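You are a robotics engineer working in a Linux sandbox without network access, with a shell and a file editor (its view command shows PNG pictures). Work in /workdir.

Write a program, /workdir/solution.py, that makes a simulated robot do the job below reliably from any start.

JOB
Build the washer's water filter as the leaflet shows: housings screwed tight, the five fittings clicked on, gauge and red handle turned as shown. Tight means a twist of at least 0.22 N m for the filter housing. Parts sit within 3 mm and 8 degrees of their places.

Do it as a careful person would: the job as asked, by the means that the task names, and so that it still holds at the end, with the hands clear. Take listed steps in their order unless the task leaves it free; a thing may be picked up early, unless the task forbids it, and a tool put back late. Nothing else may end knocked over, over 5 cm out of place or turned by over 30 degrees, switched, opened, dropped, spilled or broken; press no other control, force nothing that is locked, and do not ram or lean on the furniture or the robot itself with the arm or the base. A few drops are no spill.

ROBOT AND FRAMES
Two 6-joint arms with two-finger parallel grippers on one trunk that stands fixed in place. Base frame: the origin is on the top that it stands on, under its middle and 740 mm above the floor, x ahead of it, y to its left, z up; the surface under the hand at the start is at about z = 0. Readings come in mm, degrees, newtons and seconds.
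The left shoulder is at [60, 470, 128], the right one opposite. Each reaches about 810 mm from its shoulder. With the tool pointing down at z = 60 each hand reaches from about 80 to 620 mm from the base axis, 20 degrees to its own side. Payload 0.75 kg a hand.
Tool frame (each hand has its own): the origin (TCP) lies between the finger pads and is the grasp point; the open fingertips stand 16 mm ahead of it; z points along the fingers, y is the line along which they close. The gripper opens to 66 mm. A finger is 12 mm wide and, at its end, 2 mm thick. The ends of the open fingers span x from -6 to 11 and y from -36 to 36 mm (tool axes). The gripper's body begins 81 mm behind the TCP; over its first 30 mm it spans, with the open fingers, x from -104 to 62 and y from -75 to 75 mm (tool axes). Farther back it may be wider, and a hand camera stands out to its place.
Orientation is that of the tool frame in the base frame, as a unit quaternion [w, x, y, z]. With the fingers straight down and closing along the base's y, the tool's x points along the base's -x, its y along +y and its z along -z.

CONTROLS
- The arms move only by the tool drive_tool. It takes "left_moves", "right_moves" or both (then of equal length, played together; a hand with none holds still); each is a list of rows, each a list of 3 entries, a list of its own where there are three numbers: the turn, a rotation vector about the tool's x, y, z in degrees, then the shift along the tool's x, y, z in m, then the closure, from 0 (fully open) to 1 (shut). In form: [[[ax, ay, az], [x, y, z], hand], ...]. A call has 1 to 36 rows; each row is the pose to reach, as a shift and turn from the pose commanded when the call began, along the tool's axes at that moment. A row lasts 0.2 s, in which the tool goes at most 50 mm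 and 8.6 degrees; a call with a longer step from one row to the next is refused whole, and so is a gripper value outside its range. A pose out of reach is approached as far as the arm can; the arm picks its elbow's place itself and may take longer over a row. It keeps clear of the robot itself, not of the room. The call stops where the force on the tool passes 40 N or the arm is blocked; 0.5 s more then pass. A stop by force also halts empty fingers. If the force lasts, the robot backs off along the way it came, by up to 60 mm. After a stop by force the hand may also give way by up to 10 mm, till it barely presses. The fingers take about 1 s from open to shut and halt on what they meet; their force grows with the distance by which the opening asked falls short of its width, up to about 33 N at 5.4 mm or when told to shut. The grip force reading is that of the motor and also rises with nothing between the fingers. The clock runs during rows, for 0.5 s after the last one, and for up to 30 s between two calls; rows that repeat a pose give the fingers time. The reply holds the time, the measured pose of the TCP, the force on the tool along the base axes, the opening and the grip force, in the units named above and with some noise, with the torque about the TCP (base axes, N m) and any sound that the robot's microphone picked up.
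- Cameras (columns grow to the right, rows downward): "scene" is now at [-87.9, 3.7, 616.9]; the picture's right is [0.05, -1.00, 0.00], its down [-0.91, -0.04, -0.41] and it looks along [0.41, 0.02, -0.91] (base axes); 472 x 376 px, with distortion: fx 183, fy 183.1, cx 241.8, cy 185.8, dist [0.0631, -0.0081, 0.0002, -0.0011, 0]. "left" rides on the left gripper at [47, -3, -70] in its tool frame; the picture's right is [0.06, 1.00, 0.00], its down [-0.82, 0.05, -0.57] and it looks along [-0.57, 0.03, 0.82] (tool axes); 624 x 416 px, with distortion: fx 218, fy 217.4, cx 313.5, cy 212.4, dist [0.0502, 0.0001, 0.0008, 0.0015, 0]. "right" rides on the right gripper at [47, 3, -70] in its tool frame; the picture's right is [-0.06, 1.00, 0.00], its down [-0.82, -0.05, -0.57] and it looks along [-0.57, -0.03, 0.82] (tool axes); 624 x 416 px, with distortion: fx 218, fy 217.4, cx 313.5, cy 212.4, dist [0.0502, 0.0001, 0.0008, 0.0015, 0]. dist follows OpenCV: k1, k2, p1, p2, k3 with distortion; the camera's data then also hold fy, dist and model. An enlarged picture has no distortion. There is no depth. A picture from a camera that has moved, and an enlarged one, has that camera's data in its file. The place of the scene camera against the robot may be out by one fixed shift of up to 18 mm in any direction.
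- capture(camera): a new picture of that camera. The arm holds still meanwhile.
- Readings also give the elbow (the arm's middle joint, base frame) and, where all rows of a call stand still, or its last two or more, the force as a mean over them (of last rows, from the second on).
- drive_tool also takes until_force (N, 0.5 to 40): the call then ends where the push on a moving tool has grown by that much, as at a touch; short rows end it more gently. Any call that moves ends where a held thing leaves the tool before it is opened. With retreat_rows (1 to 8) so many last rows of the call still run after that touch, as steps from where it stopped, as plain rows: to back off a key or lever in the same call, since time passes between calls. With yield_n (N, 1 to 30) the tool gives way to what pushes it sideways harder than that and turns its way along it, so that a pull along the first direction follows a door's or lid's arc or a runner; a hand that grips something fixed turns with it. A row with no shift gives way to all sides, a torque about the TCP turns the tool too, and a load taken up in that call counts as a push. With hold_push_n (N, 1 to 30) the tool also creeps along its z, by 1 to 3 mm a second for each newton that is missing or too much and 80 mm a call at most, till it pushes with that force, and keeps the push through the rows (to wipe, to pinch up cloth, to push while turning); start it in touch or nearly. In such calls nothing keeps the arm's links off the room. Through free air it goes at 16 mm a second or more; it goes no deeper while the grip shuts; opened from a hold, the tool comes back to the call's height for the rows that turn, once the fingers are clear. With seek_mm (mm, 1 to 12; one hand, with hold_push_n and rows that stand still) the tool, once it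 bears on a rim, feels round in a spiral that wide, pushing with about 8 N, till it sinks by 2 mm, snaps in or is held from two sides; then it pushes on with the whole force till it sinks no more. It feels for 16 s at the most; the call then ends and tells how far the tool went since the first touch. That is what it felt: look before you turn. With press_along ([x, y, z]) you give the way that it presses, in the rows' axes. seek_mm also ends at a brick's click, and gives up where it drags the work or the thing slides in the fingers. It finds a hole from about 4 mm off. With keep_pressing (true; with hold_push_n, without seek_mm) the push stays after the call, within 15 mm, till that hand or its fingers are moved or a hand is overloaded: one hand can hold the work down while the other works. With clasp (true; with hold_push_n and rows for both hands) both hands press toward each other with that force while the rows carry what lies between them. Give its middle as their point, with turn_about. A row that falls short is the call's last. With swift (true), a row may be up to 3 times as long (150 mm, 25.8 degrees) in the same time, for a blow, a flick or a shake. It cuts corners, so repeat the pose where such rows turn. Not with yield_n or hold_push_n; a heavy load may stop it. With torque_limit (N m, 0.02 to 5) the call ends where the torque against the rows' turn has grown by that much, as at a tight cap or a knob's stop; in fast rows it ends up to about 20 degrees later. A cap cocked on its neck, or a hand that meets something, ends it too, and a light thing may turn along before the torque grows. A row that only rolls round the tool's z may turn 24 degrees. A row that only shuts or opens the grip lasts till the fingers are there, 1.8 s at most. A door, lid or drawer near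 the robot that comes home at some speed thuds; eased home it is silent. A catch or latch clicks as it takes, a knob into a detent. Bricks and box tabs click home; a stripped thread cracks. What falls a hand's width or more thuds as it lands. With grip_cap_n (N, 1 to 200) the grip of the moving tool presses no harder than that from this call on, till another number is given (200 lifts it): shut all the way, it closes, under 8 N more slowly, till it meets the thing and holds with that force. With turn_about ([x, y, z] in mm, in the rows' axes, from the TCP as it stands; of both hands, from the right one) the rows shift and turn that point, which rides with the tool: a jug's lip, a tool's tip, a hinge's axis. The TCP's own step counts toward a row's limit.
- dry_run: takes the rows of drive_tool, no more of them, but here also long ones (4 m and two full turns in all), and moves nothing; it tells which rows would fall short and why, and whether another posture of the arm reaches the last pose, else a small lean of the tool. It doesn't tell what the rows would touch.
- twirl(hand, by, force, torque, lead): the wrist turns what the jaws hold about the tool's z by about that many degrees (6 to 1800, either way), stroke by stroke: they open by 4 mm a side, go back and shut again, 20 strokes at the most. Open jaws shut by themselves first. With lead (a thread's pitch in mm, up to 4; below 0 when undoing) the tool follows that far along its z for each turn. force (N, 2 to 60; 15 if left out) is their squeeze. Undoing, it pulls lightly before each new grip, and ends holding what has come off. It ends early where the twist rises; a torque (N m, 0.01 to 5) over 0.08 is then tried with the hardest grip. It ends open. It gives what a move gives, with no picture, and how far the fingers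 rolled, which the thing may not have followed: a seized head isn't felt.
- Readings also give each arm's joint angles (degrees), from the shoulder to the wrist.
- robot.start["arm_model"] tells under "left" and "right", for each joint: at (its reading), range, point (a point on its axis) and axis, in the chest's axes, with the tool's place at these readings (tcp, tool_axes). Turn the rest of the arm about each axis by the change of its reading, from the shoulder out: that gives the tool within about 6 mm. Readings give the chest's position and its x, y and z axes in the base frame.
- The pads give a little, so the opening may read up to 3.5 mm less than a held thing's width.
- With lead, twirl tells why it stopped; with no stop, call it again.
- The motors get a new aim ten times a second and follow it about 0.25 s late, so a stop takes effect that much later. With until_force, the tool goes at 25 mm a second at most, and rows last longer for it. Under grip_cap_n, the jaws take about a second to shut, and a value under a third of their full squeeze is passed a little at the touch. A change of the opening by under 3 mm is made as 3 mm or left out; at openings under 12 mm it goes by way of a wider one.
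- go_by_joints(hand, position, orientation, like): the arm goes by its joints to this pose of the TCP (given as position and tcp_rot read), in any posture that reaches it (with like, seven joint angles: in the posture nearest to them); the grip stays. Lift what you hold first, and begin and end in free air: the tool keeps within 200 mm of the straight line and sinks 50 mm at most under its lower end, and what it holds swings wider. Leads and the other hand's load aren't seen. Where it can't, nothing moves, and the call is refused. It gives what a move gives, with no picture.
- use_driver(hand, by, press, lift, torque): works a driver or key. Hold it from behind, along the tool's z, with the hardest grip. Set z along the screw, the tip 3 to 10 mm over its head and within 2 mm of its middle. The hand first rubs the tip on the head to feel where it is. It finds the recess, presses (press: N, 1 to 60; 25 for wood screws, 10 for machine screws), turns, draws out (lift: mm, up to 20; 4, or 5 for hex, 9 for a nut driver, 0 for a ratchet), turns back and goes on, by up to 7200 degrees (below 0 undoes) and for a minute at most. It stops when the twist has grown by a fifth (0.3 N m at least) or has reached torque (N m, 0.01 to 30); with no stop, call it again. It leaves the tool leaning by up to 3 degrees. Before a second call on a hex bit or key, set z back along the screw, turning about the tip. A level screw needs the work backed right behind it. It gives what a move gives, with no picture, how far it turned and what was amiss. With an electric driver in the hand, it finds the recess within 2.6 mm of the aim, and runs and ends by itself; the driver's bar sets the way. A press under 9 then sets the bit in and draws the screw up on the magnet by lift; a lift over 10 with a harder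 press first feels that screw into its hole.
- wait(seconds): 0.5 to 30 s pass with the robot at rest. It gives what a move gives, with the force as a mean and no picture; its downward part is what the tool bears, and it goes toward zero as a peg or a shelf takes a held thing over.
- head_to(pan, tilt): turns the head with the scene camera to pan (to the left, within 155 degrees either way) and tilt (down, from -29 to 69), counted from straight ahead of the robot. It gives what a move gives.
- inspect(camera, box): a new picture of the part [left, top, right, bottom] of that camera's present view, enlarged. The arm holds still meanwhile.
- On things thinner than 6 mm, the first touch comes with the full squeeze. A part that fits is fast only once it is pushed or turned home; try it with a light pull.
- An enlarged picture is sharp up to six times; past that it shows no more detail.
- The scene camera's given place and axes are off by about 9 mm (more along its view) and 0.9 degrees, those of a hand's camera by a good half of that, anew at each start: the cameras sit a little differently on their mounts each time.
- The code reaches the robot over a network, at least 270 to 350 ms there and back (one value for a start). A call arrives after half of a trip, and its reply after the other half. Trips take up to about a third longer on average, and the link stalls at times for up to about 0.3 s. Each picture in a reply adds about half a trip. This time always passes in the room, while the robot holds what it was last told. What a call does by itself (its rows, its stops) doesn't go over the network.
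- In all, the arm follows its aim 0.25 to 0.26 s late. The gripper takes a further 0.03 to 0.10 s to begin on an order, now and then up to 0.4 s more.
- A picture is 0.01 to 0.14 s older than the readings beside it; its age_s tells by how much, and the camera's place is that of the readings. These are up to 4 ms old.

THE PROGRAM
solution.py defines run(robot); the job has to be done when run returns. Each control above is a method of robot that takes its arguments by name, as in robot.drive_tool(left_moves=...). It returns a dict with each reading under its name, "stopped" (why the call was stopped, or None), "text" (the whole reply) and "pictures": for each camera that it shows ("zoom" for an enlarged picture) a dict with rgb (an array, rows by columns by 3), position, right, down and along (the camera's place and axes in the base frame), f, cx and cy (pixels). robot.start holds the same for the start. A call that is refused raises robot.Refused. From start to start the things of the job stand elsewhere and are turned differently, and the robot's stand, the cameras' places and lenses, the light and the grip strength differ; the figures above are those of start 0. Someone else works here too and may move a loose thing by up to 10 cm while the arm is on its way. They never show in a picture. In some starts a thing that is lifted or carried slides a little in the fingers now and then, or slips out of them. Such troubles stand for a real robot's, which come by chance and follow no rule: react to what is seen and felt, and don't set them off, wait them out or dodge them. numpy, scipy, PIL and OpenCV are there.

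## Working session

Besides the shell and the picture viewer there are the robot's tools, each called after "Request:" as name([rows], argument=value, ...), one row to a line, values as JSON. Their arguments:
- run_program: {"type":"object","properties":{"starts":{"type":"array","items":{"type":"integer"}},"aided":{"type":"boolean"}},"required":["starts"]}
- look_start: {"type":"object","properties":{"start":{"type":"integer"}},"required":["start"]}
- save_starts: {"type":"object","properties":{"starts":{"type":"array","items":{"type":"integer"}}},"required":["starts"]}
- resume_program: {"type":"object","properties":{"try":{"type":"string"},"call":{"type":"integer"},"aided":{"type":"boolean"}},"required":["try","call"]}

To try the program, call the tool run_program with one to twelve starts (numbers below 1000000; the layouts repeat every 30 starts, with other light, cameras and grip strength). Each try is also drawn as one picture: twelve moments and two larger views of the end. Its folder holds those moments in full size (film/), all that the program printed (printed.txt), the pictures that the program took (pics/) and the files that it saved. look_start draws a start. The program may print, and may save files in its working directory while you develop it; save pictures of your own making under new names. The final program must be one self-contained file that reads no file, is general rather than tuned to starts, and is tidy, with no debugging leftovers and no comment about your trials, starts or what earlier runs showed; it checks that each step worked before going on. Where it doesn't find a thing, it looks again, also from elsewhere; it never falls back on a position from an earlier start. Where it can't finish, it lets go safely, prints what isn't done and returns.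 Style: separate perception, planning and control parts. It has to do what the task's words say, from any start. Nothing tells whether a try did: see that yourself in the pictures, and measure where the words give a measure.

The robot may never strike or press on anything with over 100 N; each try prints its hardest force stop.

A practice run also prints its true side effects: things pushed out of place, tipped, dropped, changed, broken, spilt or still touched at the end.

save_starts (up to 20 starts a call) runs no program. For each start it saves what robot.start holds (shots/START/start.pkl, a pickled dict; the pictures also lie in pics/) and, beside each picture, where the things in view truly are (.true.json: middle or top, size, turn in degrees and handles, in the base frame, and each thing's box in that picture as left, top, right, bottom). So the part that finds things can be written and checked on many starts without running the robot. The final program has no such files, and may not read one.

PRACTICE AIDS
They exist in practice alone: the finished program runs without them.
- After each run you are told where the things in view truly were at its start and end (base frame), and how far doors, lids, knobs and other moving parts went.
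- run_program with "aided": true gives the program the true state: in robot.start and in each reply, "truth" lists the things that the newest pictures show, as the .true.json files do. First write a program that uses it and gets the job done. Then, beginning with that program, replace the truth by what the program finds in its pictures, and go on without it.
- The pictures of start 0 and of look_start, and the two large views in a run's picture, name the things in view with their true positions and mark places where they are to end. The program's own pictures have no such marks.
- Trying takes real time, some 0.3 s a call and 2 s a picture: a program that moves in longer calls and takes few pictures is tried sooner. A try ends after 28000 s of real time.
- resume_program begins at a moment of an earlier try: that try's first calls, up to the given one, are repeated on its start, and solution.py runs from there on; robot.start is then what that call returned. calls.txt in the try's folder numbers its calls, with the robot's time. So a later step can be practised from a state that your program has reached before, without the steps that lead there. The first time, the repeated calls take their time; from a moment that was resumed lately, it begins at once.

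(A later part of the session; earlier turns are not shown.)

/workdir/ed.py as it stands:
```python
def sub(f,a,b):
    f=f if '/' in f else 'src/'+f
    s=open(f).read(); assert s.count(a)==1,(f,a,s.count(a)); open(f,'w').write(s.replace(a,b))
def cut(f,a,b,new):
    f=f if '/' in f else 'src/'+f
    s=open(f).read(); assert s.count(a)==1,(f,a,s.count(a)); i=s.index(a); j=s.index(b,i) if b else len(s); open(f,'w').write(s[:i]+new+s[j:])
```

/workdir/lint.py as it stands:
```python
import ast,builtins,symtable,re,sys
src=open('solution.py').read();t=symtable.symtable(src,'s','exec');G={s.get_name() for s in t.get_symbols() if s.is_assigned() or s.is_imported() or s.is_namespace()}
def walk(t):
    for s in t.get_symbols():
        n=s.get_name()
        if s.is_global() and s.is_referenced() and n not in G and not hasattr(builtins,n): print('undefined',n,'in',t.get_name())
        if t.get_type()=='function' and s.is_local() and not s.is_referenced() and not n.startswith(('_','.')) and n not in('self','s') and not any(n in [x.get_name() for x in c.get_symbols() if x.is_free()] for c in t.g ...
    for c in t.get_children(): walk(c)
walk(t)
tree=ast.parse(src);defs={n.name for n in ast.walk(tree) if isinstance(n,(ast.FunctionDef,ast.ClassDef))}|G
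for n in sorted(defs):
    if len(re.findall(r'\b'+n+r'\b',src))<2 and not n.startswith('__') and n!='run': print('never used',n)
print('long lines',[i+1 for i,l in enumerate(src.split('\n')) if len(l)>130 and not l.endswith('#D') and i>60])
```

Request:
run_program(starts=[1,2,3,4], aided=true)

```text
start 1: the program ran to its end; ended at 2158 s after 1291 calls; force stops 1, the hardest at 40 N; side effects: none; picture: runs/018_start1/film.png
truly, at the start (base frame, mm): filter manifold middle [217.0, -10.0, 34.0], turned -97.0 degrees; sealing collar middle [307.0, 243.0, 5.0], turned -8.0 degrees; sediment cartridge middle [388.0, -193.0, 46.0], turned 19.0 degrees; sealing collar middle [297.0, 393.0, 5.0], turned -102.0 degrees; carbon cartridge middle [365.0, -24.0, 46.0], turned 155.0 degrees; sealing collar middle [208.0, 395.0, 5.0], turned 114.0 degrees; resin cartridge middle [304.0, -385.0, 46.0], turned -159.0 degrees; filter housing middle [185.0, 245.0, 27.0], turned 178.0 degrees; filter housing middle [405.0, 173.0, 27.0], turned -80.0 degrees; filter housing middle [417.0, 368.0, 27.0], turned 165.0 degrees; inlet coupling middle [113.0, -287.0, 13.0], turned 178.0 degrees; outlet coupling middle [395.0, -436.0, 13.0], turned 33.0 degrees; valve handle middle [456.0, -190.0, 12.0], turned -28.0 degrees; bleed cap middle [98.0, -202.0, 10.0], turned -115.0 degrees; pressure gauge middle [422.0, -303.0, 17.0], turned 136.0 degrees; filter leaflet middle [636.0, 137.0, 133.0], turned -97.0 degrees
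truly, at the end (base frame, mm): filter manifold middle [213.0, -21.0, 34.0], turned -96.0 degrees; sealing collar middle [252.0, 62.0, 38.0], turned -26.0 degrees; sediment cartridge middle [250.0, 64.0, 81.0], turned 5.0 degrees; sealing collar middle [232.0, -112.0, 39.0], turned -48.0 degrees; carbon cartridge middle [241.0, -26.0, 81.0], turned 163.0 degrees; sealing collar middle [242.0, -25.0, 39.0], turned 89.0 degrees; resin cartridge middle [231.0, -113.0, 80.0], turned -105.0 degrees; filter housing middle [241.0, -25.0, 89.0], turned 80.0 degrees; filter housing middle [251.0, 63.0, 89.0], turned 15.0 degrees; filter housing middle [364.0, -61.0, 46.0], turned 59.0 degrees; inlet coupling middle [193.0, 120.0, 59.0], turned -42.0 degrees; outlet coupling middle [162.0, -155.0, 60.0], turned -169.0 degrees; valve handle middle [185.0, 48.0, 53.0], turned -97.0 degrees; bleed cap middle [178.0, -17.0, 48.0], turned -91.0 degrees; pressure gauge middle [170.0, -83.0, 55.0], turned -96.0 degrees
valve handle: the fingers closed to 22.4 mm on the valve handle
housing: the manifold is not where it was
housing: the manifold is not where it was
housing: the manifold is not where it was
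housing: the manifold is not where it was
housing: the manifold is not where it was
housing: the manifold is not where it was
housing: the manifold is not where it was
undone ['housing']

start 2: the program ran to its end; ended at 1919 s after 1129 calls; force stops 0; side effects: none; picture: runs/018_start2/film.png
truly, at the start (base frame, mm): filter manifold middle [262.0, -61.0, 34.0], turned -83.0 degrees; sealing collar middle [344.0, 295.0, 5.0], turned 24.0 degrees; sediment cartridge middle [327.0, -316.0, 46.0], turned 91.0 degrees; sealing collar middle [156.0, 317.0, 5.0], turned 28.0 degrees; carbon cartridge middle [437.0, -181.0, 46.0], turned 114.0 degrees; sealing collar middle [472.0, -81.0, 5.0], turned -16.0 degrees; resin cartridge middle [327.0, -393.0, 46.0], turned 172.0 degrees; filter housing middle [416.0, 40.0, 27.0], turned 67.0 degrees; filter housing middle [435.0, 183.0, 27.0], turned 175.0 degrees; filter housing middle [112.0, 200.0, 27.0], turned 158.0 degrees; inlet coupling middle [483.0, -276.0, 13.0], turned 34.0 degrees; outlet coupling middle [239.0, -481.0, 13.0], turned -43.0 degrees; valve handle middle [124.0, -230.0, 12.0], turned 50.0 degrees; bleed cap middle [396.0, -347.0, 10.0], turned -74.0 degrees; pressure gauge middle [432.0, -425.0, 17.0], turned -81.0 degrees; filter leaflet middle [643.0, 28.0, 133.0], turned -83.0 degrees
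truly, at the end (base frame, mm): filter manifold middle [263.0, -60.0, 34.0], turned -83.0 degrees; sealing collar middle [290.0, -57.0, 39.0], turned 29.0 degrees; sediment cartridge middle [279.0, 30.0, 81.0], turned -40.0 degrees; sealing collar middle [301.0, -144.0, 39.0], turned 51.0 degrees; carbon cartridge middle [290.0, -57.0, 80.0], turned 133.0 degrees; sealing collar middle [280.0, 31.0, 39.0], turned 20.0 degrees; resin cartridge middle [300.0, -145.0, 81.0], turned -154.0 degrees; filter housing middle [280.0, 31.0, 89.0], turned -100.0 degrees; filter housing middle [291.0, -56.0, 89.0], turned -53.0 degrees; filter housing middle [301.0, -144.0, 89.0], turned 91.0 degrees; inlet coupling middle [211.0, 73.0, 59.0], turned -5.0 degrees; outlet coupling middle [243.0, -201.0, 60.0], turned 157.0 degrees; valve handle middle [93.0, -125.0, 15.0], turned 120.0 degrees; bleed cap middle [227.0, -64.0, 48.0], turned 172.0 degrees; pressure gauge middle [235.0, -129.0, 55.0], turned -84.0 degrees
valve handle: the fingers closed to 22.4 mm on the valve handle
valve handle: the fingers closed to 22.4 mm on the valve handle
valve handle: the fingers closed to 22.4 mm on the valve handle
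valve handle: the fingers closed to 22.4 mm on the valve handle
valve handle: the fingers closed to 22.4 mm on the valve handle
valve handle: the fingers closed to 22.4 mm on the valve handle
collar: the collar does not go home
undone ['valve handle']

start 3: the program ran to its end; ended at 2033 s after 1227 calls; force stops 3, the hardest at 40 N; side effects: none; picture: runs/018_start3/film.png
truly, at the start (base frame, mm): filter manifold middle [229.0, 99.0, 34.0], turned -91.0 degrees; sealing collar middle [212.0, 513.0, 5.0], turned -55.0 degrees; sediment cartridge middle [94.0, -36.0, 46.0], turned -151.0 degrees; sealing collar middle [263.0, 321.0, 5.0], turned -63.0 degrees; carbon cartridge middle [365.0, -63.0, 46.0], turned 22.0 degrees; sealing collar middle [403.0, 155.0, 5.0], turned -138.0 degrees; resin cartridge middle [412.0, -306.0, 46.0], turned -33.0 degrees; filter housing middle [410.0, 308.0, 27.0], turned 101.0 degrees; filter housing middle [354.0, 431.0, 27.0], turned -146.0 degrees; filter housing middle [162.0, 337.0, 27.0], turned 7.0 degrees; inlet coupling middle [390.0, 57.0, 13.0], turned -38.0 degrees; outlet coupling middle [-5.0, -281.0, 13.0], turned 101.0 degrees; valve handle middle [302.0, -138.0, 12.0], turned 148.0 degrees; bleed cap middle [174.0, -152.0, 10.0], turned 160.0 degrees; pressure gauge middle [255.0, -315.0, 17.0], turned 161.0 degrees; filter leaflet middle [625.0, 23.0, 133.0], turned -77.0 degrees
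truly, at the end (base frame, mm): filter manifold middle [230.0, 99.0, 34.0], turned -91.0 degrees; sealing collar middle [256.0, 10.0, 39.0], turned -116.0 degrees; sediment cartridge middle [258.0, 187.0, 80.0], turned -146.0 degrees; sealing collar middle [259.0, 187.0, 39.0], turned -79.0 degrees; carbon cartridge middle [258.0, 99.0, 80.0], turned 10.0 degrees; sealing collar middle [258.0, 99.0, 39.0], turned -151.0 degrees; resin cartridge middle [255.0, 11.0, 80.0], turned 10.0 degrees; filter housing middle [410.0, 308.0, 27.0], turned 101.0 degrees; filter housing middle [354.0, 431.0, 27.0], turned -146.0 degrees; filter housing middle [162.0, 344.0, 27.0], turned 98.0 degrees; inlet coupling middle [196.0, 238.0, 59.0], turned -106.0 degrees; outlet coupling middle [191.0, -38.0, 60.0], turned -42.0 degrees; valve handle middle [195.0, 166.0, 53.0], turned 88.0 degrees; bleed cap middle [194.0, 100.0, 48.0], turned 174.0 degrees; pressure gauge middle [192.0, 34.0, 55.0], turned -91.0 degrees
valve handle: the valve handle is not where it was
valve handle: neither hand can take the valve handle
valve handle: neither hand can take the valve handle
resin cartridge: the resin cartridge does not go home
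housing: the fingers closed to 36.0 mm on the housing
housing: the fingers closed to 0.0 mm on the housing
housing: the fingers closed to 0.0 mm on the housing
housing: the fingers closed to 0.0 mm on the housing
housing: the fingers closed to 0.0 mm on the housing
housing: the fingers closed to 0.0 mm on the housing
housing: the fingers closed to 0.0 mm on the housing
housing: the fingers closed to 0.0 mm on the housing
housing: the fingers closed to 0.0 mm on the housing
housing: the fingers closed to 0.0 mm on the housing
housing: the fingers closed to 0.0 mm on the housing
housing: the fingers closed to 0.0 mm on the housing
housing: the fingers closed to 0.0 mm on the housing
housing: the fingers closed to 0.0 mm on the housing
housing: the fingers closed to 0.0 mm on the housing
housing: the fingers closed to 0.0 mm on the housing
housing: the fingers closed to 0.0 mm on the housing
housing: the fingers closed to 0.0 mm on the housing
undone ['housing', 'housing', 'housing']

start 4: the program ran to its end; ended at 1889 s after 1099 calls; force stops 0; side effects: none; picture: runs/018_start4/film.png
truly, at the start (base frame, mm): filter manifold middle [147.0, -10.0, 34.0], turned -95.0 degrees; sealing collar middle [342.0, -67.0, 5.0], turned 150.0 degrees; sediment cartridge middle [514.0, -326.0, 46.0], turned -159.0 degrees; sealing collar middle [240.0, 234.0, 5.0], turned 41.0 degrees; carbon cartridge middle [383.0, -220.0, 46.0], turned 44.0 degrees; sealing collar middle [106.0, 219.0, 5.0], turned 156.0 degrees; resin cartridge middle [325.0, -324.0, 46.0], turned 34.0 degrees; filter housing middle [373.0, 44.0, 27.0], turned -129.0 degrees; filter housing middle [376.0, 221.0, 27.0], turned 23.0 degrees; filter housing middle [221.0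, 356.0, 27.0], turned 39.0 degrees; inlet coupling middle [286.0, -232.0, 13.0], turned 133.0 degrees; outlet coupling middle [343.0, -502.0, 13.0], turned -178.0 degrees; valve handle middle [513.0, -143.0, 12.0], turned 14.0 degrees; bleed cap middle [153.0, -227.0, 10.0], turned 176.0 degrees; pressure gauge middle [442.0, -314.0, 17.0], turned -17.0 degrees; filter leaflet middle [669.0, -155.0, 133.0], turned -95.0 degrees
truly, at the end (base frame, mm): filter manifold middle [147.0, -11.0, 34.0], turned -95.0 degrees; sediment cartridge middle [183.0, 74.0, 80.0], turned -131.0 degrees; sealing collar middle [166.0, -101.0, 39.0], turned -37.0 degrees; carbon cartridge middle [175.0, -14.0, 80.0], turned 67.0 degrees; resin cartridge middle [166.0, -103.0, 81.0], turned 75.0 degrees; filter housing middle [182.0, 74.0, 89.0], turned 20.0 degrees; filter housing middle [175.0, -13.0, 89.0], turned 67.0 degrees; filter housing middle [296.0, -63.0, 46.0], turned 94.0 degrees; inlet coupling middle [123.0, 130.0, 59.0], turned -126.0 degrees; outlet coupling middle [98.0, -145.0, 59.0], turned -2.0 degrees; valve handle middle [31.0, -274.0, 12.0], turned 180.0 degrees; bleed cap middle [111.0, -8.0, 48.0], turned 172.0 degrees; pressure gauge middle [105.0, -73.0, 55.0], turned -95.0 degrees
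valve handle: neither hand can take the valve handle
valve handle: neither hand can take the valve handle
valve handle: neither hand can take the valve handle
outlet coupling: the outlet coupling is not where it was
valve handle: neither hand can take the valve handle
valve handle: neither hand can take the valve handle
valve handle: neither hand can take the valve handle
housing: the manifold is not where it was
housing: the manifold is not where it was
housing: the manifold is not where it was
housing: the manifold is not where it was
housing: the manifold is not where it was
housing: the manifold is not where it was
undone ['valve handle', 'housing']
```

```bash
cd /workdir; for d in runs/018_start*; do echo $d; grep -E "TROUBLE|MOVED|!!.*stopped|SHORT|END|real s|Error" $d/log.txt | cut -c1-200; done
```

```text
runs/018_start1
 172 TROUBLE the fingers closed to 22.4 mm on the valve handle
 692    !! drive_tool stopped in row 2 (right hand): the force on the tool passed its limit at 40 N (the readings are from after the stop); the commanded pose is now the measured one None
 916 TROUBLE the manifold is not where it was
1091 TROUBLE the manifold is not where it was
1127 TROUBLE the manifold is not where it was
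1162 TROUBLE the manifold is not where it was
1197 TROUBLE the manifold is not where it was
1233 TROUBLE the manifold is not where it was
1269 TROUBLE the manifold is not where it was
1291 END undone ['housing']
1291 real s 2125 {'go_by_joints': 2, 'cpu': 108, 'drive_tool': 1819, 'capture': 157, 'head_to': 1, 'inspect': 36} Thu Dec 31 00:21:33 2026
runs/018_start2
 160 TROUBLE the fingers closed to 22.4 mm on the valve handle
 183 TROUBLE the fingers closed to 22.4 mm on the valve handle
 206 TROUBLE the fingers closed to 22.4 mm on the valve handle
 350 TROUBLE the fingers closed to 22.4 mm on the valve handle
 373 TROUBLE the fingers closed to 22.4 mm on the valve handle
 396 TROUBLE the fingers closed to 22.4 mm on the valve handle
 498 TROUBLE the collar does not go home
 891    MOVED filter housing [475.0, -31.0, 46.0] tilt 0 by 63
1129 END undone ['valve handle']
1129 real s 2013 {'go_by_joints': 6, 'cpu': 116, 'drive_tool': 1711, 'capture': 139, 'head_to': 1, 'inspect': 40} Thu Dec 31 00:21:32 2026
runs/018_start3
 148 TROUBLE the valve handle is not where it was
 153    MOVED valve handle [58.0, 144.0, 12.0] tilt 121 by 999
 184 TROUBLE neither hand can take the valve handle
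 198    MOVED valve handle [55.0, 153.0, 12.0] tilt 90 by 999
 200 TROUBLE neither hand can take the valve handle
 669    !! drive_tool stopped in row 2 (right hand): the force on the tool passed its limit at 40 N (the readings are from after the stop); the commanded pose is now the measured one None
 714    !! drive_tool stopped in row 2 (right hand): the force on the tool passed its limit at 40 N (the readings are from after the stop); the commanded pose is now the measured one None
 717 TROUBLE the resin cartridge does not go home
 766    !! drive_tool stopped in row 2 (left hand): the force on the tool passed its limit at 40 N (the readings are from after the stop); the commanded pose is now the measured one None
 782 TROUBLE the fingers closed to 36.0 mm on the housing
 807 TROUBLE the fingers closed to 0.0 mm on the housing
 831 TROUBLE the fingers closed to 0.0 mm on the housing
 856 TROUBLE the fingers closed to 0.0 mm on the housing
 882 TROUBLE the fingers closed to 0.0 mm on the housing
 908 TROUBLE the fingers closed to 0.0 mm on the housing
 934 TROUBLE the fingers closed to 0.0 mm on the housing
 960 TROUBLE the fingers closed to 0.0 mm on the housing
 986 TROUBLE the fingers closed to 0.0 mm on the housing
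1011 TROUBLE the fingers closed to 0.0 mm on the housing
1035 TROUBLE the fingers closed to 0.0 mm on the housing
1059 TROUBLE the fingers closed to 0.0 mm on the housing
1084 TROUBLE the fingers closed to 0.0 mm on the housing
1110 TROUBLE the fingers closed to 0.0 mm on the housing
1136 TROUBLE the fingers closed to 0.0 mm on the housing
1162 TROUBLE the fingers closed to 0.0 mm on the housing
1188 TROUBLE the fingers closed to 0.0 mm on the housing
1214 TROUBLE the fingers closed to 0.0 mm on the housing
1227 END undone ['housing', 'housing', 'housing']
1227 real s 1920 {'go_by_joints': 17, 'cpu': 209, 'drive_tool': 1424, 'capture': 151, 'head_to': 1, 'inspect': 113} Thu Dec 31 00:21:34 2026
runs/018_start4
 129 TROUBLE neither hand can take the valve handle
 141 TROUBLE neither hand can take the valve handle
 150 TROUBLE neither hand can take the valve handle
 222    MOVED outlet coupling [373.0, -429.0, 13.0] tilt 90 by 76
 222 TROUBLE the outlet coupling is not where it was
 308 TROUBLE neither hand can take the valve handle
 320 TROUBLE neither hand can take the valve handle
 329 TROUBLE neither hand can take the valve handle
 868 TROUBLE the manifold is not where it was
 911 TROUBLE the manifold is not where it was
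 951 TROUBLE the manifold is not where it was
 992 TROUBLE the manifold is not where it was
1034 TROUBLE the manifold is not where it was
1075 TROUBLE the manifold is not where it was
1099 END undone ['valve handle', 'housing']
1099 real s 1935 {'go_by_joints': 9, 'cpu': 147, 'drive_tool': 1546, 'capture': 164, 'head_to': 1, 'inspect': 65} Thu Dec 31 00:21:34 2026
```

```bash
cd /workdir; cat > lg <<'E'
#!/bin/bash
# lg RUN from to [extra grep -v pattern]
awk -v a=$2 -v b=$3 '$1>=a && $1<=b' /workdir/runs/$1/log.txt | grep -v -E "settle${4:+|$4}" | cut -c1-${W:-160}
E
chmod +x lg; ./lg 018_start1 138 200 "push|lowered|found"; echo; ./lg 018_start2 120 185 "push|lowered|found"; echo; ./lg 018_start3 118 200 "push|lowered"; echo;  ./lg 018_start4 108 129 "push|lowered"
```

```text
 139     part [(678, 0.58, 0.54)] [ 0.23  1.02  0.21 -0.07 -1.12  9.36] err [-2.8  2.  -1.6] tilt 122/90
 144   gripped F [-4.9, 1.7, 9.2] Tz -0.19 w 47.9 32.9
 146     held 0.4 64 [-0.35  0.69 -0.43  0.08  0.01 -0.04] g [18.22 -0.04 29.03]
 146   put down at [ 30. 210.   0.] 0
 151     held 0.44 55 [ 1.13  7.78  0.06 16.79 -1.33 -1.42] g [23.42  1.06 23.23]
 160     part [(119, 0.28, 0.98)] [  2.38   3.23  -0.46  -0.01  -0.02 -11.32] err [-5.4  2.5 -0.5] tilt 0/0
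 160  move valve handle left lean 0 cost 3.8 -> None
 165     part [(307, 0.36, 0.79)] [-0.71  3.25 -2.32 -0.21  0.01 -1.05] err [-3.7 -0.4 -2.8] tilt 0/0
 168     part [(220, 0.27, 0.67)] [ 0.62 -0.01 -0.71  0.13  0.04  0.58] err [-4.3 -0.6 -3.5] tilt 0/0
 172   gripped F [1.5, -0.7, 7.5] Tz 0.06 w 22.4 33.0
 172 TROUBLE the fingers closed to 22.4 mm on the valve handle
 186     manifold scene 0.87 473 px 13 [ 0.08 -0.29 -0.19 -0.09  0.09  0.13]
 186 == valve handle (-66.0, -36.0) attempt 1
 186  move valve handle left lean 0 cost 3.8 -> None
 189     part [(274, 0.33, 0.7)] [-0.67  0.06 -1.77 -0.03 -0.02 -0.92] err [-4.3 -0.4 -2.9] tilt 0/0
 192     part [(221, 0.27, 0.66)] [-0.05 -0.21 -0.54  0.02 -0.03 -0.07] err [-4.3 -0.7 -3.4] tilt 0/0
 195   gripped F [0.4, -0.3, 13.4] Tz 0.01 w 8.9 32.9
 197     held 0.74 76 [-1.34 -0.62  0.27  0.01 -0.07  0.2 ] g [ 2.31  0.39 38.65]
 199     manifold left 0.83 183 px 8 [-0.2  -0.14  0.2   0.05 -0.07 -0.07]
 199     held 0.64 68 [ 0.07  0.01 -0.12 -0.02  0.05  0.16] g [ 2.38  0.37 38.76]
 199     miss [-1.27 -0.55 21.48 -0.29  0.34  0.24]

 120    !! drive_tool None snap
 124     manifold left 0.8 332 px 7 [ 0.13  0.11  0.01 -0.04  0.02  0.01]
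 124     seated 0.81 112 [-0.23 -0.05 -0.05  0.13 -0.45  0.  ] TRUE xy [-0.3  0.6] z [38.0, 80.0] yaw 78 tilt 1 mani [262.0, -60.0] -83.0
 124 == valve handle (-66.0, -36.0) attempt 0
 124  move valve handle right lean -48 cost 11.5 -> 0
 129     part [(301, 0.25, 0.75)] [ 0.11 -0.24 -4.12 -0.39  0.51  1.24] err [-7.   5.3 -1.4] tilt 90/89
 132     part [(177, 0.18, 0.79)] [ 0.04  0.34  0.39  0.21  0.19 -0.18] err [-6.7  5.1 -1.2] tilt 90/89
 136   gripped F [-1.7, -0.4, 5.9] Tz -0.02 w 47.0 31.3
 138     held 0.52 85 [ 0.05  0.67  1.28  0.27 -0.01 -0.02] g [-14.52   0.01  22.91]
 138   put down at [  90. -120.    0.] 0
 142     held 0.69 108 [-0.04  0.12  0.16  0.13  0.03  0.  ] g [-14.48   0.05  22.71]
 151     part [(211, 0.26, 0.81)] [ 0.64 -0.04 -2.69  0.01  0.03  0.81] err [-4.7  3.2 -2.7] tilt 0/0
 151  move valve handle right lean 0 cost 4.5 -> None
 154     part [(419, 0.52, 0.68)] [-1.93  0.84 -0.77 -0.05  0.1  -0.59] err [-4.5  1.2 -3.5] tilt 0/0
 157     part [(438, 0.54, 0.55)] [-0.17 -0.09 -0.01 -0.32  0.12 -0.37] err [-4.4  1.  -3.5] tilt 0/0
 160   gripped F [1.8, 4.6, 13.8] Tz -0.02 w 22.4 31.0
 160 TROUBLE the fingers closed to 22.4 mm on the valve handle
 174     manifold scene 0.88 474 px 14 [-0.37 -0.46  0.16 -0.12  0.12  0.07]
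 174 == valve handle (-66.0, -36.0) attempt 1
 174  move valve handle right lean 0 cost 4.5 -> None
 177     part [(421, 0.52, 0.61)] [-0.3   0.28 -1.82  0.01  0.08 -0.58] err [-4.4  1.8 -2.9] tilt 0/0
 180     part [(446, 0.55, 0.61)] [-0.18 -0.07 -0.04 -0.18  0.07 -0.4 ] err [-4.3  1.7 -2.9] tilt 0/0
 183   gripped F [-0.2, 2.1, 9.5] Tz -0.06 w 22.4 31.4
 183 TROUBLE the fingers closed to 22.4 mm on the valve handle

 122    !! drive_tool None snap
 126     manifold left 0.67 213 px 8 [ 0.02 -0.48  0.28  0.04  0.   -0.01]
 126     seated 0.76 116 [-0.13 -0.1  -0.71  0.01  0.6   0.  ] TRUE xy [-0.4  0.6] z [38.0, 81.0] yaw -15 tilt 1 mani [229.0, 99.0] -91.0
 126 == valve handle (-66.0, -36.0) attempt 0
 126  move valve handle right lean 102 cost 7.0 -> 90
 129     part [(584, 0.5, 0.72)] [ 1.93 -1.4   1.13  0.41 -0.18 -3.6 ] err [ 2.6 -1.1 -2.1] tilt 90/90
 132     part [(460, 0.43, 0.54)] [ 0.23 -0.53  1.4   0.06 -1.12 -1.29] err [ 3.4 -1.  -2.6] tilt 94/90
 135   gripped F [-1.8, 2.5, 13.2] Tz -0.02 w 21.0 32.9
 137     held 0.28 30 [ 0.26  0.24 15.98  9.9  -0.01 -0.  ] g [-3.48  0.25  9.87]
 137   put down at [ 67.47 137.05  12.  ] 90
 141     held 0.31 37 [ 0.2   2.73 16.64 13.11  0.05 -0.01] g [-4.65  0.21  7.57]
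 148     part [(274, 0.23, 0.2)] [ -0.25  -2.93 -11.96  -0.     3.81   3.78] err [ 6.3 -5.  -2.9] tilt 121/89
 148     searched 274 0.23 0.2 [ -0.25  -2.93 -11.96  -0.     3.81   3.78] err [ 6.3 -5.  -2.9] tilt 121/89
 148 TROUBLE the valve handle is not where it was
 153    MOVED valve handle [58.0, 144.0, 12.0] tilt 121 by 999
 161     manifold scene 0.85 446 px 13 [ 0.24  0.14 -0.51 -0.12  0.02  0.01]
 161     found valve handle 90 [ 64. 143.   4.] 643 0.56 0.83 err [ 5.8 -0.5 -7.5] tilt 121/124
 161 == valve handle (-66.0, -36.0) attempt 1
 161  move valve handle left lean -102 cost 7.2 -> 90
 164     part [(427, 0.33, 0.72)] [ 4.67  3.19 -4.47 -4.73  0.49  1.42] err [ 2.2 -4.  -1.4] tilt 121/119
 167     part [(458, 0.37, 0.61)] [-0.25  0.6   0.26  0.79 -0.01  2.22] err [ 2.2 -3.5 -1.2] tilt 121/120
 170   gripped F [-0.1, -1.8, 8.8] Tz 0.1 w 22.5 33.1
 172     held 0.52 105 [-0.71  0.3  -0.12 -0.08  0.27 -0.04] g [-5.42  0.67  4.89]
 172   put down at [ 67.47 137.05  12.  ] 90
 175     held 0.56 105 [-0.04  0.08  0.03 -0.07  0.05 -0.01] g [-5.37  0.71  4.81]
 184     part [(409, 0.35, 0.73)] [ 1.87 -2.23  1.07  0.29 -1.4  10.51] err [ 2.4 -2.  -2.3] tilt 90/90
 184 TROUBLE neither hand can take the valve handle
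 196     manifold scene 0.85 446 px 12 [ 0.09 -0.11 -0.25 -0.05  0.01  0.  ]
 196 == valve handle (-66.0, -36.0) attempt 2
 198    MOVED valve handle [55.0, 153.0, 12.0] tilt 90 by 999
 198     found valve handle 90 [ 58. 151.  10.] 472 0.37 0.84 err [ 2.6 -2.  -2.4] tilt 90/90
 198  move valve handle left lean -45 cost 9.1 -> 0
 200     part [(505, 0.42, 0.76)] [  3.05   0.94  -1.57  -0.09  -0.44 -13.41] err [ 0.8 -4.9 -1.5] tilt 90/90
 200 TROUBLE neither hand can take the valve handle

 109     part [(539, 0.47, 0.67)] [-6.1  -2.91  2.86 -0.08  1.2   1.96] err [ 3.4 -2.2 -3.9] tilt 90/89
 112     part [(586, 0.51, 0.66)] [ 0.35 -0.12 -0.26  0.11  0.02 -0.05] err [ 3.7 -1.9 -4. ] tilt 90/89
 115   gripped F [2.4, 1.1, 7.2] Tz 0.01 w 46.9 29.1
 117     held 0.76 162 [-0.29  0.85 -0.56  0.34  0.03 -0.02] g [27.09 -0.25  7.28]
 117   put down at [  30.   -284.95   12.  ] 90
 121     held 0.74 157 [ 0.14  0.38 -0.06  0.26 -0.05  0.07] g [27.15 -0.1   6.89]
 129     part [(755, 0.65, 0.7)] [-3.07 -1.44 -1.46  0.02  0.38 13.58] err [ 2.1  2.3 -1.4] tilt 90/89
 129 TROUBLE neither hand can take the valve handle
```

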